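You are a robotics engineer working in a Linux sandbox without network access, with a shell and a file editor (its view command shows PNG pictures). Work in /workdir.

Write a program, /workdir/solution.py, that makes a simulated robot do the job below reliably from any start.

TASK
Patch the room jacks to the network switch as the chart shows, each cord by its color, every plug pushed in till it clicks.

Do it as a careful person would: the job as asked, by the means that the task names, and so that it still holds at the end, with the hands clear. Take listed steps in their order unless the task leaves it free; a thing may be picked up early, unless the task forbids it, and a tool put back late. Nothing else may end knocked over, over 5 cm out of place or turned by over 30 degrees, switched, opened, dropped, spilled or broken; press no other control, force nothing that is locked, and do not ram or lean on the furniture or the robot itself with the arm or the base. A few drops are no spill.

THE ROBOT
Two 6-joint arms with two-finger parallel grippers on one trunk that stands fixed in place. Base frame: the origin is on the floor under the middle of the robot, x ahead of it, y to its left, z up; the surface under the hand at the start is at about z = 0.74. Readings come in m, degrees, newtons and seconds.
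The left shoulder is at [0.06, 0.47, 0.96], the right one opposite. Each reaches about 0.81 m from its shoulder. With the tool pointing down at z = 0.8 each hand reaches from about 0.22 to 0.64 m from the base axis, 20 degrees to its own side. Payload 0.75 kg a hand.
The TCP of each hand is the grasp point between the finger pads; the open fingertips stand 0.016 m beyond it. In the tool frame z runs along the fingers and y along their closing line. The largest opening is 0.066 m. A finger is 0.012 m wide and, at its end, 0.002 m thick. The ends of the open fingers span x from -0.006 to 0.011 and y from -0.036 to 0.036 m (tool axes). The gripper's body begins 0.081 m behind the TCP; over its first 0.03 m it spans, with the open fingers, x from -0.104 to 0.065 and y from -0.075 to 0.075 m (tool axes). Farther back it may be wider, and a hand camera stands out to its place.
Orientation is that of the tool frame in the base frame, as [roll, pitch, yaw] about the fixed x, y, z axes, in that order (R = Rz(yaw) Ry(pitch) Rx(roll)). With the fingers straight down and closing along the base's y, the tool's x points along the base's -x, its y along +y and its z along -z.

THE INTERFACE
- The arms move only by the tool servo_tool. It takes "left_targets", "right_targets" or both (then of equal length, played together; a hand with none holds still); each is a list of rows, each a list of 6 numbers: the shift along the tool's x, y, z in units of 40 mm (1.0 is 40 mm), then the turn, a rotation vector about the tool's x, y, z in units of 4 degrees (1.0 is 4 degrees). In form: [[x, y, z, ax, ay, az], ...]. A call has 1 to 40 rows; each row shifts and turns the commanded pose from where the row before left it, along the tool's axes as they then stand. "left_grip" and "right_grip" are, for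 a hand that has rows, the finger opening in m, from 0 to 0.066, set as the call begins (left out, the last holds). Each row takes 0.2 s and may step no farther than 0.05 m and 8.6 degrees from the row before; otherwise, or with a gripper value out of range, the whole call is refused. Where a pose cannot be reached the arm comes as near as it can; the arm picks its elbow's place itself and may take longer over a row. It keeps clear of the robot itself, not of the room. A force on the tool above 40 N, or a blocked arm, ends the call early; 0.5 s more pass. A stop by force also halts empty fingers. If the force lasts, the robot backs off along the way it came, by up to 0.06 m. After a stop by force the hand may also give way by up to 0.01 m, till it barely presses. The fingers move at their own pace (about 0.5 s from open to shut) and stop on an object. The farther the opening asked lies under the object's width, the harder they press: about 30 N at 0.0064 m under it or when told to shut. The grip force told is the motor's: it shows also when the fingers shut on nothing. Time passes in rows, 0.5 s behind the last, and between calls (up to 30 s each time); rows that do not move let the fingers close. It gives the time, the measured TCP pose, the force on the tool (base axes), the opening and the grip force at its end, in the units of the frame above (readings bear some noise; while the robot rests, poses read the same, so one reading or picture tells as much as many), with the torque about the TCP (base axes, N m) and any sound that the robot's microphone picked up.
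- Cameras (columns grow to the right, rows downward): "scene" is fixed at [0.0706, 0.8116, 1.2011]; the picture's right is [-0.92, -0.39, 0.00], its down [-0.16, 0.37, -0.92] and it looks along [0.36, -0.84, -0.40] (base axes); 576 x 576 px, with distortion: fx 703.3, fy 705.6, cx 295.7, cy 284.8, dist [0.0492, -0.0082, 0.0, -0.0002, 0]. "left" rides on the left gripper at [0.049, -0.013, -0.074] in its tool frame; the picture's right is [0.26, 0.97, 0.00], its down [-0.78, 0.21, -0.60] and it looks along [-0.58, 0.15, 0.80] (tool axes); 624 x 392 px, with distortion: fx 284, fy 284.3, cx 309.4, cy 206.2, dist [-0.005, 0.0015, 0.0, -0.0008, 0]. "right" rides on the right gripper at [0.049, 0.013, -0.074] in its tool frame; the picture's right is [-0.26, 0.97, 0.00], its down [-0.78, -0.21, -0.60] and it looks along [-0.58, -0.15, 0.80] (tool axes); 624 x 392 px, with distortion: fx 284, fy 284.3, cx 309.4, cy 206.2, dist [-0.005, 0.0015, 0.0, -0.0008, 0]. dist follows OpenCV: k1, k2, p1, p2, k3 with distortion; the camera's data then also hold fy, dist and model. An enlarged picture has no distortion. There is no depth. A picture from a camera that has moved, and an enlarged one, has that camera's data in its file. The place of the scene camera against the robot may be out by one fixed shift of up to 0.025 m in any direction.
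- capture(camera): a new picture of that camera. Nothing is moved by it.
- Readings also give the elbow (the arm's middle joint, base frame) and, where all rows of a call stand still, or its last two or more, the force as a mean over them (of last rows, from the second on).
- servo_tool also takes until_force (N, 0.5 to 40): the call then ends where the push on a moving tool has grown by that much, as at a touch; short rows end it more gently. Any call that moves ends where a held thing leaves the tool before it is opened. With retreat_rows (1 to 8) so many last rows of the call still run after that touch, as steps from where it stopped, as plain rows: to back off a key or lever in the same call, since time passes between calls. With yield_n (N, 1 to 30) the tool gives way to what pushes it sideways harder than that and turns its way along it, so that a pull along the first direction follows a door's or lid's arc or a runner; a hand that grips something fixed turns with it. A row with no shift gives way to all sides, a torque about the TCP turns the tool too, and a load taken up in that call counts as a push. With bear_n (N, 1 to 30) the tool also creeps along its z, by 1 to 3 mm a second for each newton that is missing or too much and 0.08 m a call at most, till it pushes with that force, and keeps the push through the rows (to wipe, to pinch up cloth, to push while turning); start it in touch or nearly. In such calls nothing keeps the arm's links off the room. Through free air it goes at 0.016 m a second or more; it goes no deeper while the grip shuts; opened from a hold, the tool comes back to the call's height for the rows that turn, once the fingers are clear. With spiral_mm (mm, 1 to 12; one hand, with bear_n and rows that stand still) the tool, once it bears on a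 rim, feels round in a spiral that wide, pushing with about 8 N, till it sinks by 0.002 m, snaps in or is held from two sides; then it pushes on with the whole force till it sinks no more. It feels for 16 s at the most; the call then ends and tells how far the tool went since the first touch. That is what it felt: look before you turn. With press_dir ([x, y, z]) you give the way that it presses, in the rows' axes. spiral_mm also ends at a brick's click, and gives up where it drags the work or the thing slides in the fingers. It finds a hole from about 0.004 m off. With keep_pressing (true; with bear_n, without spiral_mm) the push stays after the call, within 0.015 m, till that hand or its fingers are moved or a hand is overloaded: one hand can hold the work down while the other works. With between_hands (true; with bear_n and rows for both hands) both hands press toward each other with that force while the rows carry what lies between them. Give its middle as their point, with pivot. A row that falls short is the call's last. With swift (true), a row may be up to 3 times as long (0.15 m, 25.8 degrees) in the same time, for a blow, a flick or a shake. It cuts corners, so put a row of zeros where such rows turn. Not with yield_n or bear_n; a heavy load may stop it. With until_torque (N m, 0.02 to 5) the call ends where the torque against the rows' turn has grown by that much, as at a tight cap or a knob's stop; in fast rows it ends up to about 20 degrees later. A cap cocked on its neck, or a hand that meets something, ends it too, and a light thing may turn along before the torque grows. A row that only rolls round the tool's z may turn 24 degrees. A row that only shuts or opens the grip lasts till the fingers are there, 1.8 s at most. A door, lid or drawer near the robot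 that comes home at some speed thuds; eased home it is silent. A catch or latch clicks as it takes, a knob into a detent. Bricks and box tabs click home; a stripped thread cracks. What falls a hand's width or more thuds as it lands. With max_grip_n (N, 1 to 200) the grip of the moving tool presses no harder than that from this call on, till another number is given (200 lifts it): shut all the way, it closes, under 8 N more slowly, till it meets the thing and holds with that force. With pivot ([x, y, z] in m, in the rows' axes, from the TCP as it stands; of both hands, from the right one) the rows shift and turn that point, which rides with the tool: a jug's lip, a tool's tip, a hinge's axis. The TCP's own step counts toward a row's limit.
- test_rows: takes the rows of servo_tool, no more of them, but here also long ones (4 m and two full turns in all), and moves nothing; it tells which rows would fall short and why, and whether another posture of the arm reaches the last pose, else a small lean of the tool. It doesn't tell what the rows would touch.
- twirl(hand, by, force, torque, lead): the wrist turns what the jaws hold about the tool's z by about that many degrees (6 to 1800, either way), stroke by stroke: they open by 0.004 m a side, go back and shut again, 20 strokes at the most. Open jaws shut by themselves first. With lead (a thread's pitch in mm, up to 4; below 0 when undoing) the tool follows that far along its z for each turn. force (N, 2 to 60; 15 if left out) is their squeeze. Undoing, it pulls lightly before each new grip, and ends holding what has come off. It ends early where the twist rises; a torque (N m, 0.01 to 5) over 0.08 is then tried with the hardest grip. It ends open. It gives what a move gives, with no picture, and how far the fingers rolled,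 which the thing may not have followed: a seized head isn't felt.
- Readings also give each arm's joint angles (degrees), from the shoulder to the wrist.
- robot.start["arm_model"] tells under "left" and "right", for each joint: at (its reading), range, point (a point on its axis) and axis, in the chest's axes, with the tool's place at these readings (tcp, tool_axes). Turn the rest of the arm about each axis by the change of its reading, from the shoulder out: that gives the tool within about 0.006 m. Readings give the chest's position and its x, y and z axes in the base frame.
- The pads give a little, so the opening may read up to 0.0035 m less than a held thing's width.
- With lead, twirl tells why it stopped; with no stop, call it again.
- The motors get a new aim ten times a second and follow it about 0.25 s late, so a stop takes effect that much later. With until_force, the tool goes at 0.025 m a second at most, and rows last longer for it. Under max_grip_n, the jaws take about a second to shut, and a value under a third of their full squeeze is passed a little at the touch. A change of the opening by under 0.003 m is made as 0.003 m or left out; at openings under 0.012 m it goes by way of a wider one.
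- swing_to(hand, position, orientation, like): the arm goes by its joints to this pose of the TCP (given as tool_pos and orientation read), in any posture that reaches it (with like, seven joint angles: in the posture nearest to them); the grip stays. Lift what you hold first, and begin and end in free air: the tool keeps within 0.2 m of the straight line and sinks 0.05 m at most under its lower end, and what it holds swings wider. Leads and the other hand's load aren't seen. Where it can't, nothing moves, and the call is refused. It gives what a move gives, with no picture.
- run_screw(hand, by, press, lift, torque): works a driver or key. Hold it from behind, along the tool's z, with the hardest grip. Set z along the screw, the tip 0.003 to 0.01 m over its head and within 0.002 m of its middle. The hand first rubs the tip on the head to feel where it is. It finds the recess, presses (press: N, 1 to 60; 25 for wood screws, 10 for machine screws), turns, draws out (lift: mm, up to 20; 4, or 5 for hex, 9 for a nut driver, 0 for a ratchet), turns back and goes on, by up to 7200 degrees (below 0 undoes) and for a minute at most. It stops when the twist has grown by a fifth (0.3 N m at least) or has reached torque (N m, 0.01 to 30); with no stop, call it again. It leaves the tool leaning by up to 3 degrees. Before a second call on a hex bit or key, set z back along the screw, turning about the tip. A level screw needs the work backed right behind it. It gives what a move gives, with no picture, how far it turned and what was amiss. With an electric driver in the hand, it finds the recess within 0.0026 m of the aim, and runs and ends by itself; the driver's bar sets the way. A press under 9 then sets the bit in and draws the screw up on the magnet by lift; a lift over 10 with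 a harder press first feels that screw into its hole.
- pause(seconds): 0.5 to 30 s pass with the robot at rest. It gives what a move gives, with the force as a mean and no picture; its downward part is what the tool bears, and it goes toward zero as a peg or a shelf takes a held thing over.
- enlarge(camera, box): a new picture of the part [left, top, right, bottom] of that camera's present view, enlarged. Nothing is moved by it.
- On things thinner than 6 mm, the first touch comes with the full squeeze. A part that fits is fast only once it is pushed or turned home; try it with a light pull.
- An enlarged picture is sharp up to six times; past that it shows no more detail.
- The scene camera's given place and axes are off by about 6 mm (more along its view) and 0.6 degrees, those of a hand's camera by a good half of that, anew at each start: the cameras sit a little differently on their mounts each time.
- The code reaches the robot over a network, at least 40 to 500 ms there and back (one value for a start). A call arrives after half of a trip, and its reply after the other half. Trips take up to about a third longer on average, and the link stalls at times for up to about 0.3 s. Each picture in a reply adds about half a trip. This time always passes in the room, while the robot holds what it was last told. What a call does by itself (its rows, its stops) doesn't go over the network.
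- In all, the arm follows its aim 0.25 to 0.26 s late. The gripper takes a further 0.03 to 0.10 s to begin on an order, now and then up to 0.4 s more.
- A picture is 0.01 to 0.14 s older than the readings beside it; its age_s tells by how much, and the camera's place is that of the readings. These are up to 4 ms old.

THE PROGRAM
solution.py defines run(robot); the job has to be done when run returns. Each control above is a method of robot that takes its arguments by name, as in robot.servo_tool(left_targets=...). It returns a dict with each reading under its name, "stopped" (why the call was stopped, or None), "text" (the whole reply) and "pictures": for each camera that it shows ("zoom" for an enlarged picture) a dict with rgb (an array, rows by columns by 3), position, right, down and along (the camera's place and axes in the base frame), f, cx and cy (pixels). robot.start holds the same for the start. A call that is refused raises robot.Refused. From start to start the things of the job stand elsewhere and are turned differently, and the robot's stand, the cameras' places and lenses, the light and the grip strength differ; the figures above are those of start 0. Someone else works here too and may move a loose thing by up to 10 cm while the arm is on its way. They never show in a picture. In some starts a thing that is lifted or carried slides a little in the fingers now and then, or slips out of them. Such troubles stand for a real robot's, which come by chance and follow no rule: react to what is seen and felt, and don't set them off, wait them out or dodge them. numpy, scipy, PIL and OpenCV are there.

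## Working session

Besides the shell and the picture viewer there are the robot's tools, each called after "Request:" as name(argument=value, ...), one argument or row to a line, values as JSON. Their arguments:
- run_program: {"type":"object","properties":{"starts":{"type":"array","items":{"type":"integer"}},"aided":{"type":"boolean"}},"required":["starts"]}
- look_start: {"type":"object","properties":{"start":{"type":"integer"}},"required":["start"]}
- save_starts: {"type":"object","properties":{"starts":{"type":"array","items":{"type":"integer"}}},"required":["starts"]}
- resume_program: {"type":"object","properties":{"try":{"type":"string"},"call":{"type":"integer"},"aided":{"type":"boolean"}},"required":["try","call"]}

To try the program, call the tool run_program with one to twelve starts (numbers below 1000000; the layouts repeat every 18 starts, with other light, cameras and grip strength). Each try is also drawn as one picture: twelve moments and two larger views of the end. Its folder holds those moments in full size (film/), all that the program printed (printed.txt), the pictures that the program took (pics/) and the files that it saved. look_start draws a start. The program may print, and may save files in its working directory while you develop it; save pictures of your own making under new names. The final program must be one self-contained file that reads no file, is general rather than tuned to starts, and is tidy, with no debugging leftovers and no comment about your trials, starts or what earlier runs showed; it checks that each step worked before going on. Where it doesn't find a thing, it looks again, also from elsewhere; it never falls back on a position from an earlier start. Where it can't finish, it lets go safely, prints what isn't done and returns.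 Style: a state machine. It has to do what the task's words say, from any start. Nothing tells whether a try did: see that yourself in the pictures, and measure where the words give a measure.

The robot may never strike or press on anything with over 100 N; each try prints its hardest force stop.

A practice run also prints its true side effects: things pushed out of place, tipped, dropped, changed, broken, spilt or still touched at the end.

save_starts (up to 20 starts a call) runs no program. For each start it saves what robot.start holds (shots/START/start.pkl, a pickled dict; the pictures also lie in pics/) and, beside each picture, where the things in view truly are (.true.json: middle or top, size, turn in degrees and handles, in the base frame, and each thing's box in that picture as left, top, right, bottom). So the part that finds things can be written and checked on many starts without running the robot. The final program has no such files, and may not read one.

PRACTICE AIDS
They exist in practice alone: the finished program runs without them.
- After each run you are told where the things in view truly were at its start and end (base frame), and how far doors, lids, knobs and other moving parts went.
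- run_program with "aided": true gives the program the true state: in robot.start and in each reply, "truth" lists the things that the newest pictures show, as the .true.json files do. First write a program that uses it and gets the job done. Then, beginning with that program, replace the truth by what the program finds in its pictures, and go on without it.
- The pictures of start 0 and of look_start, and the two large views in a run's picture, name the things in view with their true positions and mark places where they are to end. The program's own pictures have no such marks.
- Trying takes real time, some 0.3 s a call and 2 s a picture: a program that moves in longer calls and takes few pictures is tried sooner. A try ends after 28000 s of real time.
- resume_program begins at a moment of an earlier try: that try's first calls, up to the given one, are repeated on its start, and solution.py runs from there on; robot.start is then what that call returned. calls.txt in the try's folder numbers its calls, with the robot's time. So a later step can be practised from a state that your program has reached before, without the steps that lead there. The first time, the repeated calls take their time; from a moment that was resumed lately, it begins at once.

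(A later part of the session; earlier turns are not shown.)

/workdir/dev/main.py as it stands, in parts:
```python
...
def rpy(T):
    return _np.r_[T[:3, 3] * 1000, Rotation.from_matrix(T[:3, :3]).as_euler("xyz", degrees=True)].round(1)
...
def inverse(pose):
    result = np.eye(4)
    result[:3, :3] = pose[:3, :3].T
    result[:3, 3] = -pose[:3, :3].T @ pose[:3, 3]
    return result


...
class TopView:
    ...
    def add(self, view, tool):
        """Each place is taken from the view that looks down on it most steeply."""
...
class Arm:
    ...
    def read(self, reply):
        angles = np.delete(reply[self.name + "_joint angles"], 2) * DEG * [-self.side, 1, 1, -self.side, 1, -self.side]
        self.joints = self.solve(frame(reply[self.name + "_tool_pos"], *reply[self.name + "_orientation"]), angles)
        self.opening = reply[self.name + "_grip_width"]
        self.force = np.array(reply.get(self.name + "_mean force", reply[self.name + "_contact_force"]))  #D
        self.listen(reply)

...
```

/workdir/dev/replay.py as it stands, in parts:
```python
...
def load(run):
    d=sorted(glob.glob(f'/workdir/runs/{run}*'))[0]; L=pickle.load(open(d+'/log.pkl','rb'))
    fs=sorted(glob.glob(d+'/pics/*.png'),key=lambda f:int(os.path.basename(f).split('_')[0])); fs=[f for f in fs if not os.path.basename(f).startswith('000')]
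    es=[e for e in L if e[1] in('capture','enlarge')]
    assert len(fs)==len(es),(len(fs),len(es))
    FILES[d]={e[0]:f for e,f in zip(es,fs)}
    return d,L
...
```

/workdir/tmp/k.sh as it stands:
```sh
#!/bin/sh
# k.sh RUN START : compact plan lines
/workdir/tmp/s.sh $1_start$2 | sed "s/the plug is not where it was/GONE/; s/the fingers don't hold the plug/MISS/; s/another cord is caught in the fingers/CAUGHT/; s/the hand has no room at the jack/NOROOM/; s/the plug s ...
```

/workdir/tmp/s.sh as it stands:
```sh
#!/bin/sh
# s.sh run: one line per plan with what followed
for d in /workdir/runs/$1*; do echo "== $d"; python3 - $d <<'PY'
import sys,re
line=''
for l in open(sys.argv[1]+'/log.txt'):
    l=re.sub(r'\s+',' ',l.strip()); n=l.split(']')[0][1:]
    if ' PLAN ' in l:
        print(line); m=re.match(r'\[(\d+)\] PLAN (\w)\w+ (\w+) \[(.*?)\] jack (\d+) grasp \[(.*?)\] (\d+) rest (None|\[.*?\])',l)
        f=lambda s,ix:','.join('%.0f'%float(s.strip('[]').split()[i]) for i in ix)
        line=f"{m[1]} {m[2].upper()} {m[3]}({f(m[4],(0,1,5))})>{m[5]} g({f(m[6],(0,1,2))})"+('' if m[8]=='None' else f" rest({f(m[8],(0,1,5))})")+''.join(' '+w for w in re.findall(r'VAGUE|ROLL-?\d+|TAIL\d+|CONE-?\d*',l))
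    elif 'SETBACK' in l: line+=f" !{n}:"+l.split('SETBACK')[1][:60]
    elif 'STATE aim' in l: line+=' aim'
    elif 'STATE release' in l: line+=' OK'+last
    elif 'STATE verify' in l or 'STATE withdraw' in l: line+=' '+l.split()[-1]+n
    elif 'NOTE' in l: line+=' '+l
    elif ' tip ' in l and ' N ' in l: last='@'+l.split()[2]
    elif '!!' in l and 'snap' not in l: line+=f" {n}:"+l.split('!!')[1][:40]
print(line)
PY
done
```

```bash
cd /workdir; for s in 63 65 68 71 72 75 76; do tmp/k.sh 035 $s | cut -c1-2200; echo; done; cat tmp/tt.py; cat tmp/ta.sh; cat tmp/jj.py
```

```text
== /workdir/runs/035_start63||58 L r(-40,76,-68)>1 g(8,-38,0) OK@16|95 L r(-84,75,-60)>8 g(0,-38,0) OK@16|139 R g(-54,-141,86)>7 g(0,-38,0) OK@12|177 L g(-19,-125,-26)>3 g(0,0,-3) (-115,-20,-51) TAIL107|212 L g(-63,-41,-17)>3 g(0,-25,0) OK@12|259 L b(-162,-26,94)>6 g(0,-25,0) OK@12|305 L b(-186,12,83)>0 g(0,-25,0) !321: carry BADHOLD|337 L b(-182,75,82)>0 g(0,-18,0) OK@16|386 L y(-172,7,-119)>5 g(0,0,0) (-175,-60,-119) VAGUE TAIL48|414 L y(-165,-57,-110)>5 g(0,-32,0) (-145,-240,-110) ROLL72|440 L y(-126,-215,-96)>5 g(0,-25,0) OK@16|476 L y(-26,-71,-56)>10 g(0,0,-1) (-115,-180,-56) TAIL48|502 R y(-133,-161,-84)>10 g(8,-18,0) ROLL31 OK@12 verify529 withdraw549|

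== /workdir/runs/035_start65||50 R g(-45,-112,76)>7 g(-13,-34,0) (-145,-40,76)|85 L g(-146,-41,73)>7 g(0,-25,0) OK@12|121 L g(-23,-130,-34)>3 g(28,-25,0) OK@16|156 L r(-29,45,-85)>1 g(26,0,0) (-115,0,-85) !169: take MISS|178 L r(-29,45,-85)>1 g(15,4,15) (-115,0,-85) TAIL84|205 L r(-58,35,-45)>1 g(8,-18,0) OK@16|244 L r(-28,88,-26)>8 g(16,-13,1) (-115,-20,-76) TAIL44|273 L r(-108,-12,-68)>8 g(0,-32,0) OK@16|309 L y(-36,151,-78)>5 g(16,-38,0) OK@12|345 L y(-52,125,52)>10 g(-18,-34,-29) OK@16|382 L b(-141,-83,75)>6 g(0,-25,0) OK@16|418 L b(-225,16,102)>0 g(0,-18,0) OK@12 verify445 withdraw461|

== /workdir/runs/035_start68||47 L r(-66,60,-74)>1 g(0,-25,0) OK@16|84 L r(-87,44,-40)>8 g(0,-18,0) (-115,-60,-65)|111 R r(-121,-54,-66)>8 g(0,-25,0) OK@12|146 R g(-26,-61,73)>7 g(-28,-18,0) !161: carry BADHOLD|176 R g(-111,3,77)>7 g(0,-25,0) OK@16|213 L g(-48,-32,38)>3 g(-8,-18,0) OK@12|258 L y(-158,-11,-100)>5 g(0,-25,0) OK@16|297 R b(-159,-86,86)>6 g(6,-24,13) OK@16|347 R y(-216,-55,-96)>10 g(-24,0,0) (-145,-120,-72) CONE0|385 R y(-142,-120,-70)>10 g(0,-25,0) OK@12|433 R b(-235,-78,128)>0 g(16,-4,167) (-73,-364,-85) VAGUE TAIL72|462 R b(-150,-380,-112)>0 g(0,-18,0) (-115,-120,-87)|488 L b(-167,-52,176)>0 g(0,-18,0)|491 L b(-165,-51,174)>0 g(6,-24,13) !505: carry BADHOLD|519 L b(-137,-16,-41)>0 g(0,0,0) (-115,140,-16) ROLL145 CONE0|544 L b(-136,93,-66)>0 g(-8,-18,0) OK@16 verify572 withdraw577|

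== /workdir/runs/035_start71||62 L r(-35,67,-77)>1 g(16,-25,0) OK@12|97 L g(-62,-140,98)>7 g(-13,18,180) (-145,-20,73)|125 L g(-144,-21,79)>7 g(0,-32,0) OK@12|163 L r(-80,64,-78)>8 g(0,-38,0) OK@12|205 L g(-59,-36,42)>3 g(-8,-25,0) OK@12|250 L y(-130,15,-84)>5 g(0,-25,0) !263: take MISS|277 L y(-158,19,-89)>5 g(32,0,0) (-190,40,-89) ROLL-167 CONE0|279 L b(-127,-64,69)>6 g(0,-25,0) OK@16|323 L b(-172,-20,66)>0 g(11,-23,26) OK@16|370 L y(-152,16,-97)>5 g(0,0,0) (-115,0,-97) CONE0|409 L y(-114,4,-95)>5 g(0,-38,0) OK@12|448 L y(-178,-1,-97)>10 g(0,-38,0) !461: take MISS|472 L y(-176,-31,-100)>10 g(0,-38,0) !485: take MISS|497 L y(-183,-51,-106)>10 g(0,-32,0) !510: take MISS|521 L y(-146,-57,-84)>10 g(0,-38,0) !532: take ONTOP|546 L y(-115,-62,-72)>10 g(0,-32,0) !558: take ONTOP|569 L y(-97,-50,-56)>10 g(0,-18,0) (-130,-100,-31) ROLL-95|571 L y(-94,-48,-55)>10 g(0,-38,0)|573 L y(-90,-53,-59)>10 g(-7,-31,-14)|575 L y(-90,-52,-60)>10 g(7,-31,14)|577 L y(-90,-53,-59)>10 g(0,0,0) (-175,-220,-84) CONE0 587: FSTOP !587: take CUT|596 L y(-90,-53,-59)>10 g(0,0,0) (-160,-220,-84) TAIL49|622 L y(-148,-201,-111)>10 g(8,-38,0) 646: FSTOP |

== /workdir/runs/035_start72||55 L g(-32,-94,61)>7 g(-11,-23,-26) 80: FSTOP |112 L g(-25,-54,19)>3 g(-9,-37,-15) !128: find_jack BADHOLD|146 L g(-103,32,48)>3 g(0,-25,0) OK@12|184 L r(-63,89,-53)>1 g(0,-18,0) OK@16|222 L r(-77,52,-36)>8 g(9,-37,15) OK@12|266 L y(-175,14,-84)>5 g(0,-18,0) !283: find_jack NOROOM|300 L y(-111,-20,-79)>5 g(0,-25,0) OK@12|337 L b(-160,-37,114)>6 g(0,0,180) (-115,0,89) CONE0|367 L b(-130,-3,105)>6 g(-6,-24,-13) OK@12|405 L b(-184,19,78)>0 g(0,-25,0) OK@12|444 L y(-234,-62,-101)>10 g(-13,-18,0) (-160,-180,-76)|470 R y(-157,-167,-80)>10 g(0,-18,0) OK@12 verify498 withdraw518|

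== /workdir/runs/035_start75||53 L r(-52,81,-54)>1 g(0,-25,0) OK@8|92 L r(-106,62,-53)>8 g(0,-38,0) OK@16|129 L g(-76,-9,92)>7 g(-11,-23,-26) 154: FSTOP |168 L g(-121,-11,88)>3 g(0,-18,0) OK@12|206 L y(-147,23,-92)>5 g(0,-25,0) OK@12|245 L y(-214,42,-92)>10 g(0,-32,0) (-145,-240,-67)|271 R y(-139,-234,-73)>10 g(0,-32,0) OK@12|315 L b(-235,42,143)>6 g(0,0,180) (-85,160,68) CONE0|350 L b(-95,158,71)>6 g(0,-18,0) (-115,280,46) ROLL-76|387 L b(-164,200,107)>6 g(0,-38,0) OK@12|434 L b(-252,27,154)>0 g(0,0,175) (-128,167,116) VAGUE TAIL72|477 L b(-253,28,150)>0 g(0,0,179) (-89,262,100) VAGUE TAIL48 494: FSTOP !494: lay_down CUT|518 L b(-252,29,160)>0 g(0,0,164) (-97,235,116) VAGUE TAIL48|544 L b(-75,211,86)>0 g(0,0,0) (-190,60,86) ROLL45 CONE0|568 L b(-120,142,41)>0 g(-16,-25,0) ROLL-27 !579: take MISS|589 L b(-97,115,10)>0 g(37,0,0) (-115,40,10) ROLL93 CONE-74 !601: take MISS|611 L b(-109,149,34)>0 g(-22,0,0) (-205,180,84) ROLL-45 CONE45|635 L b(-199,181,93)>0 g(0,-18,0) OK@12 verify661 withdraw666|

== /workdir/runs/035_start76||47 R g(-82,-53,91)>7 g(-8,-38,0) OK@16|84 L g(-39,-26,15)>3 g(-8,-25,0) OK@16|125 L r(-20,106,-65)>1 g(28,-25,0) OK@16|164 L r(-74,92,-50)>8 g(0,-18,0) (-115,-40,-24)|192 R r(-116,-46,-46)>8 g(8,-25,0) OK@16|230 R b(-172,-20,114)>6 g(0,0,0) (-205,-60,114) CONE0|259 R b(-173,-37,97)>6 g(0,-38,0) OK@12|295 L b(-80,29,77)>0 g(-16,2,-6) (-130,140,77) TAIL48 308: FSTOP |322 R b(-81,30,78)>0 g(-1,-25,-3) (-145,120,78) TAIL48|351 L b(-135,112,78)>0 g(0,-25,0) OK@12|387 L y(-65,0,-96)>10 g(13,-18,0) (-190,-120,-96)|417 L y(4,-104,-71)>5 g(18,-24,5) (-115,-140,-71) TAIL96|444 R y(2,-114,-71)>5 g(16,0,0) (-115,-140,-71) TAIL108|473 L y(-47,-14,9)>5 g(-13,-34,0) (-115,140,9) ROLL73|499 L y(-116,151,27)>5 g(0,-38,0) OK@16|536 R y(-171,-121,-73)>10 g(0,-25,0) OK@12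 verify564 withdraw576|

import sys,cv2,glob,numpy as np
# tt.py run cols start:call,call : top views nearest to the calls
run=sys.argv[1]; cols=int(sys.argv[2]); ims=[]
for a in sys.argv[3:]:
    s,ns=a.split(':'); fs=sorted(glob.glob(f'/workdir/runs/{run}_start{s}/t*_top.png')); num=lambda f:int(f.split('/')[-1][1:5])
    for n in ns.split(','):
        f=min(fs,key=lambda f:abs(num(f)-int(n))); im=cv2.imread(f)[:,40:-40].copy(); cv2.putText(im,f'{s}:{num(f)}',(3,14),0,0.45,(255,255,255),1); ims.append(np.pad(im,((1,1),(1,1),(0,0)),constant_values=200))
H,W=ims[0].shape[:2]; rows=(len(ims)+cols-1)//cols; M=np.zeros((rows*H,cols*W,3),np.uint8)
for k,i in enumerate(ims): M[k//cols*H:k//cols*H+H,k%cols*W:k%cols*W+W]=i
cv2.imwrite('/workdir/tmp/m.png',M)
#!/bin/sh
# ta.sh RUN START : all top views
python3 /workdir/tmp/tt.py $1 3 $2:$(ls /workdir/runs/$1_start$2/t*_top.png | sed 's/.*\/t0*//; s/_top.png//' | head -${3:-12} | tr '\n' ',' | sed 's/,$//')
import sys,cv2,glob,numpy as np
# jj.py run cols scale start:call[:name] ... : montage over several starts
run=sys.argv[1]; cols=int(sys.argv[2]); sc=float(sys.argv[3]); ims=[]
for a in sys.argv[4:]:
    p=a.split(':'); d=sorted(glob.glob(f'/workdir/runs/{run}_start{p[0]}'))[0]
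    for n in p[1].split(','):
        if n[0]=='p':
            sys.path.insert(0,'/workdir/dev'); import replay; replay.load(f'{run}_start{p[0]}'); fs=[replay.FILES[d][int(n[1:])]]
        else: fs=sorted(glob.glob(f'{d}/s{int(n):04d}_*.jpg'))[:1]
        for f in fs:
            im=cv2.imread(f)
            if '/pics/' in f: im=(255*(im/255.)**.7).astype(np.uint8)[::-1,::-1].copy()
            if sc!=1: im=cv2.resize(im,None,fx=sc,fy=sc,interpolation=cv2.INTER_AREA if sc<1 else cv2.INTER_CUBIC)
            cv2.putText(im,p[0]+':'+f.split('/')[-1][:-4],(3,14),0,0.5,(0,255,255),1); ims.append(im)
H=max(i.shape[0] for i in ims);W=max(i.shape[1] for i in ims); rows=(len(ims)+cols-1)//cols
M=np.zeros((rows*H,cols*W,3),np.uint8)
for k,i in enumerate(ims): M[k//cols*H:k//cols*H+i.shape[0],k%cols*W:k%cols*W+i.shape[1]]=i
cv2.imwrite('/workdir/tmp/m.png',M)
```

```bash
cd /workdir; python3 tmp/tt.py 035 4 59:183,222,288,330 70:269,311,361,451 78:155,193,255,463; python3 -c "
import cv2;print(cv2.imread('/workdir/tmp/m.png').shape)"
```

```text
(690, 1688, 3)
```

View /workdir/tmp/m.png

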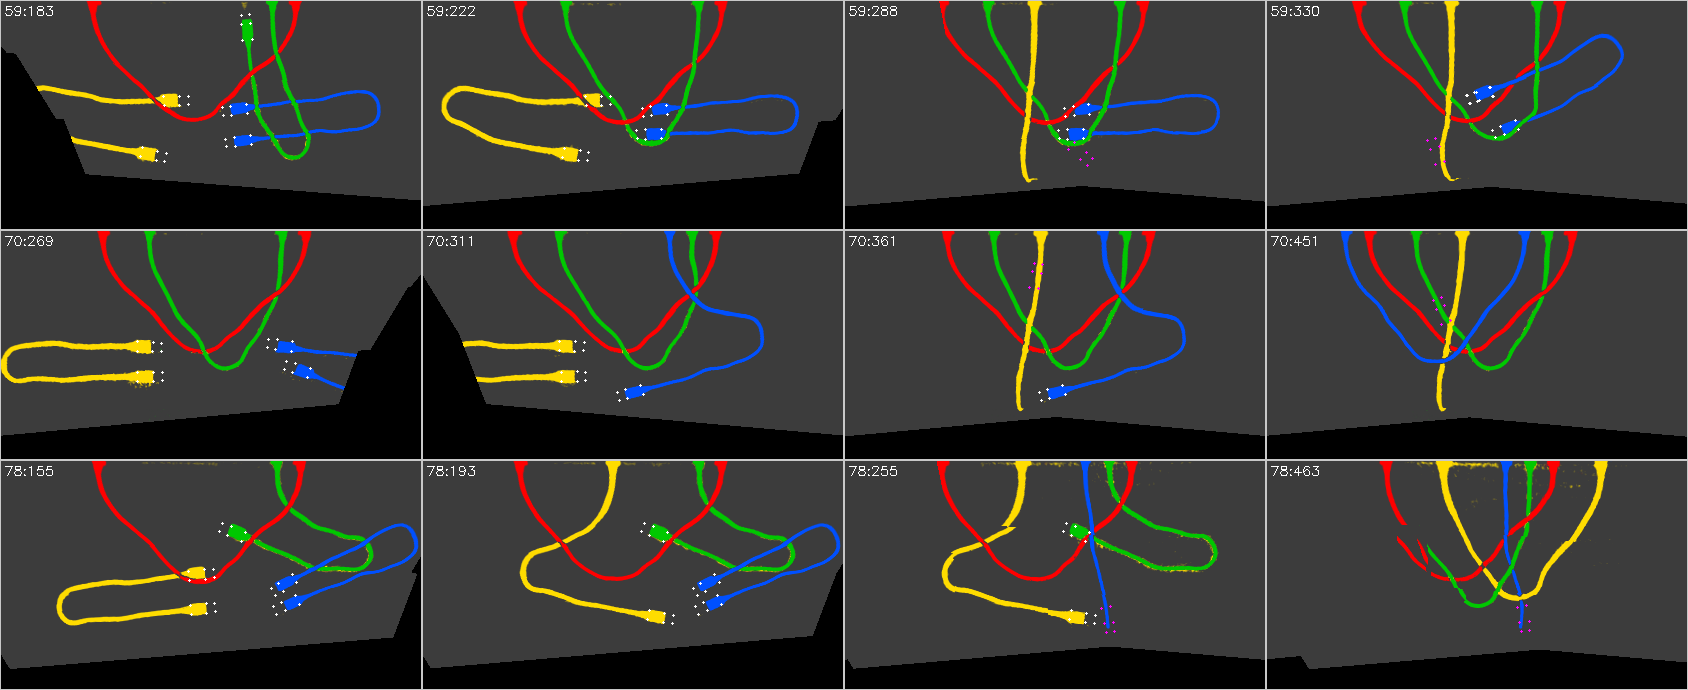

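```bash
cd /workdir; cat tmp/sec.py; cat tmp/corpus.py | head -60; ls -d runs/* | wc -l; ls -d runs/* | sed 's/_start.*//' | sort | uniq -c | tr '\n' ' '
```

```text
import sys,re,glob,pickle,numpy as np
sys.path.insert(0,'/workdir/dev')
import main as M
rows=[]
for d in sorted(glob.glob('/workdir/runs/02[6-9]_*')+glob.glob('/workdir/runs/03*')):
    try: L=open(d+'/log.txt').read().split('\n'); log=pickle.load(open(d+'/log.pkl','rb'))
    except Exception as e: continue
    tabs=[(n,o) for n,k,name,o in log if k=='keep' and name=='table']
    plan=None; done=set()
    for l in L:
        l=re.sub(r'\s+',' ',l.strip())
        if ' PLAN ' in l:
            plan=re.match(r'\[(\d+)\] PLAN (\w)\w+ (\w+) \[(.*?)\] jack (\d+) grasp \[(.*?)\] (\d+) rest (None|\[.*?\])',l)
        elif 'STATE release' in l and plan:
            m=plan; n=int(l.split(']')[0][1:]); col=m[3]
            if col in done: continue
            done.add(col)
            t=next((o for k,o in tabs if k>=n),None); t0=[o for k,o in tabs if k<=int(m[1])]
            if t is None or not t0: continue
            f=lambda s:np.array([float(x) for x in s.strip('[]').split()])
            a=f(m[4])
            g=lambda t:[np.r_[M.rpy(M.inverse(t[0])@p[1])[[0,1,5]],(list(p)+[0])[2],(list(p)+[1,1])[3]] for p in t[2] if p[0]==col]
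            p0=sorted(g(t0[-1]),key=lambda p:np.linalg.norm(p[:2]-a[:2])); p1=g(t)
            if len(p0)<2: continue
            o=p0[1]; h=a[5]*M.DEG; side=-np.sin(h)*(o[0]-a[0])+np.cos(h)*(o[1]-a[1])
            rows.append((col[0],'open' if side*a[5]>0 else 'CLOSE',d.split('/')[-1].replace('_start',':'),m[1],a[[0,1,5]],m[5],o[:3],p1[0] if p1 else None))
i=lambda v:'-' if v is None else ','.join('%d'%x for x in v)
for r in sorted(rows,key=lambda r:(r[1],r[0],r[6][0])):
    if r[1]=='CLOSE' or r[0] in 'yb': print(r[0],r[1],r[2],r[3],i(r[4]),'>',r[5],'| other',i(r[6]),'->',i(r[7]))
# corpus.py RUN_startS : replays a run with its own solution.py and keeps the state at every picture
import sys,pickle,glob,os,cv2,numpy as np,importlib.util
d=glob.glob('/workdir/runs/'+sys.argv[1])[0]; L=[e for e in pickle.load(open(d+'/log.pkl','rb')) if e[1]!='keep']
spec=importlib.util.spec_from_file_location('old',d+'/solution.py'); M=importlib.util.module_from_spec(spec); sys.modules['old']=M; spec.loader.exec_module(M)
fs=sorted(glob.glob(d+'/pics/*.png'),key=lambda f:int(os.path.basename(f).split('_')[0])); fs=[f for f in fs if not os.path.basename(f).startswith('000')]
F={e[0]:f for e,f in zip([e for e in L if e[1] in('capture','enlarge')],fs)}
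out={}
class Done(BaseException): pass
class R:
    class Refused(Exception): pass
    def __init__(s):
        s.n=0; s.start=dict(L[0][3]); s.start['pictures']={c:dict(L[0][3]['pictures'][c],rgb=cv2.imread(f'{d}/pics/000_{c}.png')[...,::-1].copy()) for c in('left','right')}
    def __getattr__(s,name):
        def call(**k):
            s.n+=1
            if s.n>=len(L): raise Done
            n,nm,kk,r=L[s.n]
            if nm!=name: print('diverged',n,nm,name); raise Done
            r=dict(r)
            if n in F:
                r['pictures']={c:dict(p,rgb=cv2.imread(F[n])[...,::-1].copy()) for c,p in r['pictures'].items()}
                j=job; a=j.arm; fr=sys._getframe(); names=[]
                while fr: names.append(fr.f_code.co_name); fr=fr.f_back
                p=j.plan
                out[n]=dict(file=F[n],cam={k:v for k,v in list(r['pictures'].values())[0].items() if k!='rgb'},names=names[1:5],arm=a.name,tool=a.pose,mount=a.mount,opening=a.opening,cast=a.cast,errors=a.errors,joints=a.joints,
                    panel=j.calibration and j.panel,filled=j.table and dict(j.table.filled),plugs=j.table and [tuple(q) for q in j.table.plugs],seen=j.seen,held=j.held,jack=j.jack,
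                    plan=p and dict(plug=tuple(p.plug),jack=p.jack,grasp=tuple(p.grasp),resting=p.resting))
            else: r['pictures']={}
            return r
        return call
job=M.Job(R())
try: job.run()
except Done: pass
pickle.dump(out,open('/workdir/tmp/corpus/'+sys.argv[1]+'.pkl','wb')); print(sys.argv[1],len(out),job.robot.n,len(L))
110
      1 runs/002       1 runs/003       1 runs/004       1 runs/005       3 runs/006       1 runs/007       1 runs/008       1 runs/009       1 runs/010       1 runs/011       1 runs/012       1 runs/013       1 runs/014       1 runs/015       9 runs/016       9 runs/017       1 runs/018       1 runs/019       1 runs/020       1 runs/021       1 runs/022       4 runs/023       4 runs/024       4 runs/025      12 runs/026      12 runs/027       2 runs/028       2 runs/029       4 runs/030      12 runs/031       1 runs/032       1 runs/033       1 runs/034      12 runs/035 
```

```bash
cd /workdir; python3 tmp/sec.py 2>&1 | cut -c1-120
```

```text
b CLOSE 027:44 366 -236,-110,92 > 6 | other -172,-120,83 -> -16,-84,6,0,1
b CLOSE 027:39 803 -192,103,107 > 6 | other -170,109,95 -> -169,97,101,-4,1
b CLOSE 027:38 169 -208,-105,97 > 6 | other -159,-95,99 -> -50,-111,11,0,1
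b CLOSE 027:34 278 -193,-120,71 > 6 | other -152,-139,73 -> -81,-162,-40,0,1
b CLOSE 027:43 325 -195,-34,98 > 6 | other -146,-48,92 -> -55,-1,50,-22,1
b CLOSE 035:76 259 -173,-36,96 > 6 | other -144,-36,102 -> -79,28,77,-1,1
g CLOSE 035:71 125 -143,-21,79 > 7 | other -94,-40,57 -> -58,-36,41,-1,1
g CLOSE 035:65 85 -146,-40,73 > 7 | other -78,-101,20 -> -23,-130,-34,0,1
g CLOSE 035:66 82 -97,0,87 > 7 | other -62,-18,58 -> -62,-18,58,1,1
g CLOSE 035:68 176 -111,3,76 > 7 | other -55,-42,36 -> -48,-31,37,0,1
r CLOSE 035:65 205 -57,35,-45 > 1 | other -41,72,-10 -> -27,87,-26,0,1
r CLOSE 035:79 120 -143,41,-119 > 1 | other -38,61,-64 -> -41,96,-50,3,1
y CLOSE 035:76 499 -116,151,27 > 5 | other -179,-112,-59 -> -171,-120,-72,1,1
y CLOSE 027:37 317 -216,3,-88 > 5 | other -167,3,-89 -> -171,0,-134,0,1
y CLOSE 027:34 366 -210,90,-88 > 5 | other -162,85,-91 -> -37,99,14,0,1
y CLOSE 027:42 333 -213,4,-85 > 5 | other -162,11,-84 -> -162,-2,-114,0,1
y CLOSE 027:38 294 -210,55,-92 > 5 | other -162,56,-87 -> -162,56,-87,1,1
y CLOSE 027:36 232 -218,4,-85 > 5 | other -158,8,-79 -> -157,9,-80,0,1
y CLOSE 027:39 211 -213,34,-100 > 5 | other -147,19,-92 -> -40,-14,-49,0,1
y CLOSE 027:41 316 -219,80,-100 > 5 | other -139,52,-89 -> -8,66,1,0,1
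y CLOSE 035:72 300 -111,-20,-79 > 5 | other -100,-14,-68 -> -234,-62,-101,0,1
y CLOSE 027:35 471 -151,34,-124 > 5 | other -98,0,-109 -> -64,-37,-74,19,1
y CLOSE 035:63 440 -126,-214,-96 > 5 | other -24,-84,-72 -> -26,-71,-56,3,1
b open 035:75 387 -164,199,106 > 6 | other -252,26,156 -> -252,27,154,0,0
b open 031:54 411 -118,147,108 > 6 | other -243,-59,-168 -> -243,-59,-168,1,1
b open 030:49 376 -162,-9,85 > 6 | other -235,-34,92 -> -259,12,111,-1,1
b open 035:68 297 -159,-86,86 > 6 | other -234,-65,96 -> -234,-78,125,0,0
b open 031:50 232 -163,-84,86 > 6 | other -210,-80,85 -> -237,-36,110,0,0
b open 030:46 424 -162,-34,73 > 6 | other -210,-19,73 -> -226,21,100,0,1
b open 035:78 193 -177,-105,121 > 6 | other -207,-108,115 -> -232,-81,-171,0,0
b open 031:47 374 -141,-85,73 > 6 | other -207,-68,83 -> -237,7,106,0,1
b open 031:56 230 -160,-100,98 > 6 | other -207,-106,98 -> -258,-60,129,0,1
b open 035:65 382 -141,-83,74 > 6 | other -199,-82,77 -> -225,16,102,0,1
b open 031:52 291 -151,-139,73 > 6 | other -195,-125,72 -> -256,-32,120,0,1
b open 035:70 269 -158,-99,82 > 6 | other -194,-125,73 -> -233,8,105,-2,1
b open 030:48 173 -147,-130,95 > 6 | other -193,-135,95 -> -240,-107,145,0,0
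b open 035:66 219 -146,-130,95 > 6 | other -192,-136,95 -> -247,9,108,0,0
b open 031:53 206 -145,-77,83 > 6 | other -191,-72,83 -> -222,20,99,0,1
b open 030:47 583 -135,-91,67 > 6 | other -189,-84,70 -> -189,45,86,-4,1
b open 027:40 402 -157,-43,109 > 6 | other -188,-65,97 -> -224,6,106,0,1
b open 027:37 228 -141,-43,90 > 6 | other -187,-43,90 -> -189,-12,83,-2,1
b open 031:55 249 -139,-43,90 > 6 | other -187,-44,90 -> -193,-6,83,0,1
b open 035:63 259 -161,-26,94 > 6 | other -185,-17,87 -> -185,11,82,0,1
b open 035:72 367 -130,-3,104 > 6 | other -183,-30,111 -> -184,19,77,0,1
b open 031:51 286 -140,-108,66 > 6 | other -183,-89,66 -> -213,15,98,0,1
b open 035:59 330 -132,0,108 > 6 | other -183,-38,111 -> -190,-14,100,0,1
b open 031:58 347 -160,5,107 > 6 | other -182,-9,96 -> -175,57,76,0,1
b open 027:41 248 -146,-60,98 > 6 | other -176,-7,83 -> -176,-7,83,-1,1
b open 027:36 381 -148,-60,102 > 6 | other -173,-77,89 -> -211,0,101,0,1
b open 027:35 382 -145,-76,83 > 6 | other -171,-43,75 -> -166,-23,64,-1,1
b open 035:71 279 -127,-64,69 > 6 | other -171,-19,66 -> -171,-20,66,-1,1
b open 031:61 393 -130,6,96 > 6 | other -170,20,94 -> -166,29,65,166,1
b open 035:79 624 -124,3,97 > 6 | other -142,5,90 -> -146,0,82,0,1
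y open 031:54 493 -112,-28,-83 > 5 | other -224,3,-112 -> -237,-36,-103,0,1
y open 035:68 258 -158,-11,-100 > 5 | other -222,-29,-102 -> -216,-54,-96,0,1
y open 035:59 222 -138,45,-89 > 5 | other -220,79,-99 -> -221,-42,-130,0,0
y open 031:57 222 -144,20,-92 > 5 | other -217,35,-102 -> -214,32,-89,0,1
y open 031:55 287 -170,2,-88 > 5 | other -216,3,-88 -> -231,-42,-104,0,1
y open 035:75 206 -147,23,-91 > 5 | other -215,41,-103 -> -214,42,-92,0,1
y open 031:52 360 -131,100,-91 > 5 | other -210,89,-88 -> -251,58,175,0,0
y open 031:56 270 -163,52,-92 > 5 | other -210,56,-92 -> -249,0,-118,0,1
y open 035:78 155 -158,8,-84 > 5 | other -210,5,-84 -> -224,-47,-100,0,1
y open 031:60 263 -161,11,-84 > 5 | other -208,7,-84 -> -227,-26,-103,1,1
y open 031:50 282 -163,-13,-103 > 5 | other -207,0,-100 -> -216,-57,-95,0,1
y open 035:70 311 -162,86,-91 > 5 | other -207,83,-89 -> -50,26,-9,0,0
y open 031:53 372 -143,36,-68 > 5 | other -192,35,-92 -> -195,-51,-127,0,1
y open 030:46 384 -140,55,-71 > 5 | other -185,40,-71 -> -191,-72,-85,0,1
y open 031:51 248 -134,1,-68 > 5 | other -178,-17,-68 -> -178,-17,-68,1,1
y open 030:48 136 -127,14,-103 > 5 | other -175,25,-102 -> -158,-79,-73,0,1
y open 035:66 118 -127,14,-103 > 5 | other -174,24,-102 -> -170,-101,-74,0,1
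y open 027:44 278 -125,-40,-75 > 5 | other -171,-51,-74 -> -171,-51,-74,0,1
y open 035:71 409 -113,4,-94 > 5 | other -166,-17,-92 -> -177,-1,-97,1,1
y open 031:61 354 -103,-24,-131 > 5 | other -152,9,-141 -> -155,2,-104,174,1
y open 031:58 450 -84,-46,-92 > 5 | other -147,79,-127 -> -155,64,-120,-21,1
y open 030:49 122 -99,-23,-94 > 5 | other -146,-19,-94 -> -115,-82,-59,14,1
y open 027:40 275 -68,-13,-92 > 5 | other -102,0,-114 -> -145,-42,-108,-1,1
y open 031:47 254 -82,138,-78 > 5 | other -87,136,-75 -> -21,150,16,-1,1
y open 027:43 54 -37,-22,-89 > 5 | other -84,-23,-89 -> -31,-26,-26,0,1
y open 035:79 507 -39,-27,-90 > 5 | other -83,-23,-91 -> -78,-25,-75,0,1
y open 030:47 228 -36,148,-78 > 5 | other -82,139,-78 -> -52,131,51,0,1
y open 035:65 309 -35,150,-77 > 5 | other -82,139,-77 -> -51,125,52,0,1
```

```bash
cd /workdir; cat > tmp/rel2.py <<'EOF'
import sys,re,glob,pickle,numpy as np
sys.path.insert(0,'/workdir/dev')
import main as M
rows=[]
for d in sorted(glob.glob('/workdir/runs/02[3-9]_*')+glob.glob('/workdir/runs/03*')):
    try: L=open(d+'/log.txt').read().split('\n'); log=pickle.load(open(d+'/log.pkl','rb'))
    except Exception as e: continue
    tabs=[(n,o) for n,k,name,o in log if k=='keep' and name=='table']
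    plan=None; done=set()
    for l in L:
        l=re.sub(r'\s+',' ',l.strip())
        if ' PLAN ' in l:
            plan=re.match(r'\[(\d+)\] PLAN (\w)\w+ (\w+) \[(.*?)\] jack (\d+) grasp \[(.*?)\] (\d+) rest (None|\[.*?\])(.*)',l)
        elif 'STATE release' in l and plan: done.add(plan[3])
        elif 'STATE lay_down' in l and plan and plan[3] not in done:
            m=plan; n=int(l.split(']')[0][1:]); col=m[3]
            t=next((o for k,o in tabs if k>=n),None); t0=[o for k,o in tabs if k<=int(m[1])]
            if t is None or not t0: continue
            f=lambda s:np.array([float(x) for x in s.strip('[]').split()])
            a=f(m[4]); r=f(m[8])
            g=lambda t:[np.r_[M.rpy(M.inverse(t[0])@p[1])[[0,1,5]],(list(p)+[0])[2]] for p in t[2] if p[0]==col]
            p0=sorted(g(t0[-1]),key=lambda p:np.linalg.norm(p[:2]-a[:2])); p1=sorted(g(t),key=lambda p:np.linalg.norm(p[:2]-r[:2]))
            if len(p0)<2 or len(p1)<2: continue
            rows.append((col[0],'outer' if a[0]<p0[1][0] else 'inner',d.split('/')[-1].replace('_start',':'),m[1],a[[0,1,5]],r[[0,1,5]],p1[0],p0[1],p1[1],m[9].split()[1:]))
i=lambda v:'-' if v is None else ','.join('%d'%x for x in v)
for r in sorted(rows,key=lambda r:(r[1],r[4][0])):
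    print(r[0],r[1],r[2],r[3],i(r[4]),'>',i(r[5]),'=',i(r[6]),'| other',i(r[7]),'->',i(r[8]),*r[9])
EOF
python3 tmp/rel2.py 2>&1 | cut -c1-140
```

```text
b inner 027:39 476 -238,37,135 > -145,140,110 = -140,140,90,-19 | other -260,37,143,0 -> -264,66,131,-1
b inner 035:75 315 -234,41,142 > -85,160,67 = -95,158,71,-75 | other -264,33,141,0 -> -252,29,145,0 CONE0
b inner 031:57 440 -216,40,141 > -100,180,116 = -93,171,81,-41 | other -253,27,141,1 -> -261,38,141,-1
b inner 031:57 755 -213,113,107 > -175,100,82 = -177,101,92,63 | other -267,35,142,-168 -> -267,35,142,-168 TAIL48
b inner 031:57 700 -195,95,97 > -190,160,97 = -183,152,100,-48 | other -268,30,143,91 -> -260,45,138,0 CONE
b inner 031:57 727 -183,152,100 > -205,120,100 = -209,112,102,79 | other -260,45,138,0 -> -267,35,142,-168 CONE
y inner 031:54 462 -174,20,-82 > -115,-20,-82 = -112,-28,-83,0 | other -216,5,-85,0 -> -224,3,-112,0 VAGUE TAIL48
b inner 035:76 230 -172,-19,114 > -205,-60,114 = -173,-36,96,0 | other -189,-10,100,0 -> -144,-36,102,-1 CONE0
b inner 031:57 673 -170,141,94 > -190,100,94 = -195,95,97,-122 | other -268,30,143,91 -> -268,30,143,91 TAIL48
b inner 031:54 372 -169,118,125 > -100,160,100 = -118,147,108,0 | other -239,-61,-178,1 -> -243,-59,-168,1
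b inner 031:54 260 -164,-58,114 > -115,0,89 = -141,-5,115,0 | other -193,-55,110,-1 -> -207,-68,129,1
y inner 031:52 333 -162,89,-91 > -130,100,-91 = -131,100,-91,0 | other -210,89,-88,0 -> -210,89,-88,0 TAIL53
b inner 035:72 337 -159,-37,113 > -115,0,88 = -130,-3,104,0 | other -176,-25,99,0 -> -183,-30,111,0 CONE0
b inner 031:57 593 -158,115,83 > -145,180,83 = -140,157,85,89 | other -266,31,145,-159 -> -266,31,145,-159 CONE
y inner 035:71 370 -152,16,-96 > -115,0,-96 = -113,4,-94,3 | other -160,7,-75,0 -> -166,-17,-92,4 CONE0
b inner 031:57 647 -151,163,91 > -175,140,91 = -170,141,94,77 | other -265,39,143,18 -> -268,30,143,91 TAIL49
b inner 031:57 1010 -147,107,82 > -115,40,57 = -128,79,60,0 | other -275,1,177,0 -> -275,8,164,0 TAIL72
r inner 035:66 1161 -144,-52,21 > -85,40,-3 = -87,28,-42,-178 | other -164,103,91,138 -> -164,103,91,138 ROLL160
b inner 031:57 1211 -143,172,87 > -115,180,87 = -106,179,83,94 | other -275,2,168,0 -> -275,0,173,0 TAIL49
b inner 031:54 287 -141,-5,115 > -100,20,90 = -113,18,100,91 | other -207,-68,129,1 -> -228,-70,147,88 CONE
b inner 031:57 620 -140,157,85 > -160,180,85 = -151,163,91,89 | other -266,31,145,-159 -> -265,39,143,18 CONE
r inner 031:50 388 -138,108,-77 > -115,140,-77 = -128,130,-97,0 | other -146,99,-89,4 -> -97,135,-74,2 VAGUE TAIL73
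b inner 031:57 1084 -135,47,59 > -100,40,59 = -100,50,49,-179 | other -273,0,167,0 -> -273,1,168,0 CONE
r inner 035:66 1107 -135,165,131 > -70,180,31 = -63,156,-3,85 | other -174,99,100,159 -> -164,103,91,138 ROLL95 CONE-74
r inner 035:66 1053 -135,85,103 > -85,280,103 = -125,167,120,-9 | other -159,97,88,131 -> -159,97,88,131 ROLL96
y inner 031:53 343 -134,49,-84 > -190,40,-84 = -192,35,-92,0 | other -140,31,-69,0 -> -143,36,-68,0 CONE
g inner 027:36 449 -130,49,81 > -100,40,81 = -95,44,73,170 | other -175,65,114,-176 -> -175,65,114,-176
b inner 031:57 1049 -127,84,60 > -115,40,60 = -135,47,59,179 | other -275,8,164,0 -> -273,0,167,0 TAIL107
r inner 035:66 1080 -127,168,120 > -100,280,120 = -135,165,131,95 | other -159,97,88,131 -> -174,99,100,159 ROLL90 CONE0
y inner 027:35 315 -127,14,-81 > -85,-20,-81 = -90,-19,-84,37 | other -142,15,-73,0 -> -159,22,-98,4
r inner 035:66 979 -125,-274,-27 > -85,40,-2 = -125,19,103,-59 | other -178,76,116,-3 -> -130,13,94,64 ROLL91
b inner 031:57 564 -121,143,82 > -160,120,82 = -158,115,83,60 | other -266,31,145,-159 -> -266,31,145,-159 TAIL120
r inner 035:66 557 -120,-97,-52 > -115,-220,22 = -162,-257,-72,-179 | other -203,24,27,172 -> -228,2,-75,121 ROLL133 CONE0
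r inner 035:66 897 -115,-213,-26 > -85,-280,-1 = -85,-285,-25,90 | other -116,122,65,113 -> -178,87,119,0 ROLL90
b inner 031:54 323 -113,18,100 > -160,120,100 = -169,118,125,1 | other -228,-70,147,88 -> -239,-61,-178,1 TAIL43
r inner 031:50 338 -104,37,-82 > -145,100,-82 = -146,99,-89,4 | other -126,25,-103,0 -> -138,108,-77,0 CONE
r inner 035:66 1026 -103,18,90 > -100,160,15 = -135,85,103,95 | other -161,87,87,100 -> -159,97,88,131 ROLL-76 CONE74
r inner 035:66 689 -97,-253,-62 > -70,-100,-12 = -63,-113,-34,179 | other -157,-132,39,160 -> -154,-124,22,175 ROLL-180
b inner 035:75 350 -95,158,71 > -115,280,46 = -164,199,106,0 | other -252,29,145,0 -> -252,26,156,0 ROLL-76
b inner 031:57 513 -93,171,81 > -130,140,81 = -143,139,81,90 | other -261,38,141,-1 -> -266,31,145,-159 CONE
r inner 035:66 662 -91,-233,-52 > -100,-280,-102 = -97,-253,-62,-179 | other -154,-121,76,157 -> -157,-132,39,160 ROLL-180
r inner 035:66 926 -85,-285,-25 > -70,-240,24 = -64,-244,-3,89 | other -178,87,119,0 -> -179,87,119,-1 ROLL91
r inner 027:42 138 -73,55,-115 > -130,120,-115 = -130,117,-137,-179 | other -116,74,-114,3 -> -106,88,-116,1
r inner 031:60 136 -73,57,-113 > -115,120,-113 = -116,114,-132,1 | other -111,75,-113,2 -> -97,92,-113,3
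r inner 024:24 200 -69,56,-113 > -115,140,-113 = -112,134,-132,0 | other -112,75,-113,0 -> -94,109,-113,0
r inner 035:66 848 -68,56,-13 > -70,-80,-13 = -86,-77,-48,-171 | other -77,184,48,0 -> -77,184,48,0 ROLL-180
r inner 035:66 952 -64,-244,-3 > -130,-280,-53 = -125,-274,-27,90 | other -179,87,119,-1 -> -178,76,116,-3 ROLL90 CONE-74
r inner 035:66 717 -63,-113,-34 > -115,180,15 = -105,188,94,174 | other -154,-124,22,175 -> -170,-110,50,154 ROLL180 CONE-74
r inner 035:66 1136 -63,156,-3 > -130,-80,-3 = -144,-52,21,160 | other -164,103,91,138 -> -164,103,91,138 ROLL86
g inner 035:71 97 -61,-139,98 > -145,-20,73 = -143,-21,79,-3 | other -107,-147,98,-1 -> -94,-40,57,-2
g inner 031:53 140 -61,-139,98 > -160,-40,73 = -156,-41,73,-1 | other -106,-147,98,-2 -> -74,-118,16,-1
g inner 027:35 148 -58,-137,98 > -100,-80,48 = -103,-83,56,-22 | other -103,-145,97,0 -> -75,-121,10,-1
g inner 031:61 50 -52,-179,66 > -100,-120,66 = -106,-121,77,0 | other -85,-160,61,1 -> -80,-154,50,2
g inner 027:43 124 -51,-179,66 > -85,-100,66 = -116,-109,93,2 | other -84,-160,63,3 -> -90,-156,56,0
r inner 027:37 54 -49,52,-118 > -115,100,-118 = -116,95,-132,0 | other -88,75,-118,2 -> -86,90,-113,3
r inner 035:66 531 -48,-1,-51 > -115,-80,-26 = -120,-97,-52,133 | other -148,72,75,130 -> -203,24,27,172 ROLL179 CONE-74
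r inner 031:55 59 -48,53,-118 > -115,100,-118 = -118,99,-130,0 | other -88,75,-118,0 -> -84,95,-110,3
g inner 027:36 353 -48,-16,99 > -160,120,74 = -169,77,108,177 | other -111,-58,137,-179 -> -135,18,75,153
y inner 035:76 473 -47,-14,9 > -115,140,9 = -116,151,27,0 | other -200,-155,-76,91 -> -179,-112,-59,1 ROLL73
r inner 024:19 124 -46,51,-118 > -115,100,-118 = -119,94,-136,0 | other -88,74,-118,0 -> -85,87,-114,0
r inner 025:1 39 -45,50,-119 > -115,100,-119 = -129,97,-136,0 | other -87,72,-119,0 -> -89,88,-113,0
r inner 026:25 50 -45,83,-120 > -85,160,-95 = -100,117,-136,0 | other -84,107,-120,3 -> -84,108,-122,2
r inner 031:61 121 -45,84,-120 > -115,200,-120 = -136,204,169,2 | other -85,108,-120,1 -> -85,108,-120,1
g inner 030:47 52 -44,-111,75 > -145,-40,75 = -145,-42,73,0 | other -90,-99,75,-1 -> -78,-101,19,0
g inner 031:47 52 -44,-112,75 > -145,-40,75 = -143,-38,72,0 | other -91,-99,75,0 -> -76,-101,17,0
g inner 035:65 50 -44,-112,75 > -145,-40,75 = -146,-40,73,0 | other -86,-102,75,1 -> -78,-101,20,0
r inner 035:79 92 -44,84,-120 > -145,40,-120 = -143,41,-119,2 | other -84,109,-120,1 -> -38,61,-64,1
r inner 027:43 150 -44,84,-120 > -115,120,-120 = -118,119,-134,0 | other -83,109,-120,2 -> -82,103,-107,4
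r inner 030:49 194 -42,84,-105 > -115,120,-105 = -118,117,-121,0 | other -86,97,-105,2 -> -86,97,-105,2 CONE
r inner 035:66 427 -38,34,-85 > -115,-120,-85 = -24,3,-16,179 | other -62,45,-85,-3 -> -161,27,138,131 TAIL84
y inner 031:61 307 -37,-23,-89 > -130,40,-89 = -152,9,-141,-26 | other -84,-23,-89,0 -> -99,-25,-126,-2 CONE
r inner 031:52 68 -31,93,-82 > -115,120,-82 = -119,110,-105,0 | other -77,86,-83,3 -> -78,98,-82,1 CONE
r inner 035:65 178 -29,45,-85 > -115,0,-85 = -57,35,-45,0 | other -74,45,-84,0 -> -41,72,-10,21 TAIL84
r inner 027:34 104 -29,89,-81 > -115,120,-81 = -125,112,-110,0 | other -78,86,-82,6 -> -79,98,-85,1
r inner 030:48 217 -27,54,-100 > -85,100,-75 = -92,86,-112,0 | other -74,63,-101,3 -> -71,73,-98,4 CONE
r inner 030:47 123 -27,46,-82 > -115,100,-82 = -117,94,-103,1 | other -75,46,-84,0 -> -88,92,-84,2 CONE
r inner 031:47 123 -27,46,-83 > -115,80,-83 = -116,72,-103,1 | other -74,46,-84,2 -> -81,73,-83,2 CONE
g inner 024:19 40 -26,-81,81 > -100,-60,56 = -100,-57,64,0 | other -72,-73,81,0 -> -67,-72,43,0
g inner 025:1 71 -25,-79,82 > -85,-40,57 = -82,-39,59,0 | other -72,-74,83,0 -> -56,-62,30,0
g inner 027:37 74 -25,-77,82 > -100,-60,57 = -99,-58,64,1 | other -72,-72,83,-3 -> -64,-73,43,-2
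r inner 035:66 388 -25,53,-101 > -115,20,-101 = -62,45,-85,-3 | other -72,63,-101,3 -> -38,34,-85,-4 TAIL168
g inner 031:55 120 -25,-78,82 > -115,0,82 = -110,-2,81,-3 | other -72,-72,82,-1 -> -50,-44,31,0 CONE
r inner 030:46 149 -25,109,-85 > -115,140,-85 = -117,132,-109,0 | other -71,105,-85,2 -> -71,118,-84,2 CONE
y inner 027:40 254 -25,-5,-98 > -100,0,-98 = -102,0,-114,-1 | other -63,-6,-92,-2 -> -68,-13,-92,-1
y inner 031:58 422 -24,-4,-97 > -115,80,-97 = -147,79,-127,149 | other -65,0,-94,0 -> -84,-46,-92,0 CONE
r inner 025:12 195 -24,55,-100 > -70,-80,-50 = -71,-78,-58,0 | other -70,63,-101,0 -> -31,3,-29,0
g inner 025:12 41 -24,-30,83 > -100,-60,83 = -103,-56,105,0 | other -68,-22,84,0 -> -69,-47,85,0
g inner 030:48 54 -23,-25,83 > -100,-60,83 = -99,-56,101,-1 | other -70,-20,83,-6 -> -70,-49,84,-2 CONE
g inner 031:50 132 -22,-55,75 > -85,-20,50 = -84,-16,60,0 | other -73,-49,75,1 -> -59,-40,40,-1 CONE
g inner 026:30 52 -22,-25,84 > -100,-60,84 = -103,-56,103,0 | other -69,-20,84,-2 -> -71,-50,83,-10
g inner 035:66 55 -22,-25,83 > -100,0,83 = -97,0,87,1 | other -69,-20,83,2 -> -62,-18,58,1 CONE0
r inner 031:58 52 -20,104,-63 > -115,120,-63 = -117,112,-82,0 | other -77,83,-66,-2 -> -92,108,-60,47 CONE
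g inner 030:46 53 -20,12,75 > -115,-20,75 = -112,-17,97,0 | other -66,24,75,0 -> -72,-13,74,-2 CONE
r inner 031:56 166 -20,13,-84 > -115,100,-84 = -177,80,-135,-11 | other -59,11,-77,0 -> -69,-10,-78,0 CONE
r inner 025:2 176 -20,13,-83 > -100,80,-83 = -103,74,-104,0 | other -67,8,-84,0 -> -69,62,-83,0
g inner 027:36 156 -13,-92,52 > -70,120,27 = -70,124,53,0 | other -23,-52,41,-1 -> -20,-52,-25,0
y inner 035:76 444 2,-114,-70 > -115,-140,-70 = -200,-155,-76,91 | other -184,-111,-116,-1 -> -47,-14,9,73 TAIL108
y inner 035:76 417 3,-104,-71 > -115,-140,-71 = -184,-111,-116,-1 | other -184,-110,-116,-1 -> 2,-114,-70,0 TAIL96
b outer 027:39 500 -264,66,131 > -175,160,106 = -164,155,84,0 | other -140,140,90,-19 -> -144,146,101,0
r outer 035:66 636 -228,2,-75 > -115,-240,0 = -91,-233,-52,-179 | other -188,-248,-78,177 -> -154,-121,76,157 ROLL121 TAIL42
b outer 027:36 209 -209,-82,111 > -175,-80,86 = -173,-77,89,-15 | other -159,-62,112,-10 -> -159,-61,112,-10
b outer 024:18 435 -207,-84,114 > -130,-60,89 = -127,-61,89,0 | other -165,-60,116,0 -> -164,-62,118,0
y outer 035:63 386 -172,7,-119 > -175,-60,-119 = -165,-56,-109,71 | other -132,-3,-103,82 -> -134,-68,-106,89 VAGUE TAIL48
b outer 027:40 382 -169,-33,90 > -190,-80,90 = -188,-65,97,-11 | other -157,-18,100,0 -> -157,-43,109,-5
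r outer 035:66 747 -166,-114,46 > -100,-100,-3 = -116,-49,98,-171 | other -105,188,94,174 -> -87,178,78,153 ROLL180
y outer 035:63 414 -165,-56,-109 > -145,-240,-109 = -126,-214,-96,0 | other -134,-68,-106,89 -> -24,-84,-72,0 ROLL72
r outer 035:66 824 -127,169,30 > -70,60,5 = -68,56,-13,-179 | other -77,184,48,0 -> -77,184,48,0 ROLL170
r outer 035:66 800 -118,194,47 > -130,160,-2 = -127,169,30,170 | other -77,184,48,0 -> -77,184,48,0 ROLL168 CONE74
r outer 035:66 774 -116,-49,98 > -100,260,23 = -118,194,47,168 | other -87,178,78,153 -> -77,184,48,0 ROLL-171
r outer 035:66 872 -86,-77,-48 > -115,-200,26 = -115,-213,-26,90 | other -77,184,48,0 -> -116,122,65,113 ROLL-171
y outer 035:76 387 -64,0,-95 > -190,-120,-95 = -184,-110,-116,-1 | other -25,-2,-102,0 -> 3,-104,-71,0
```

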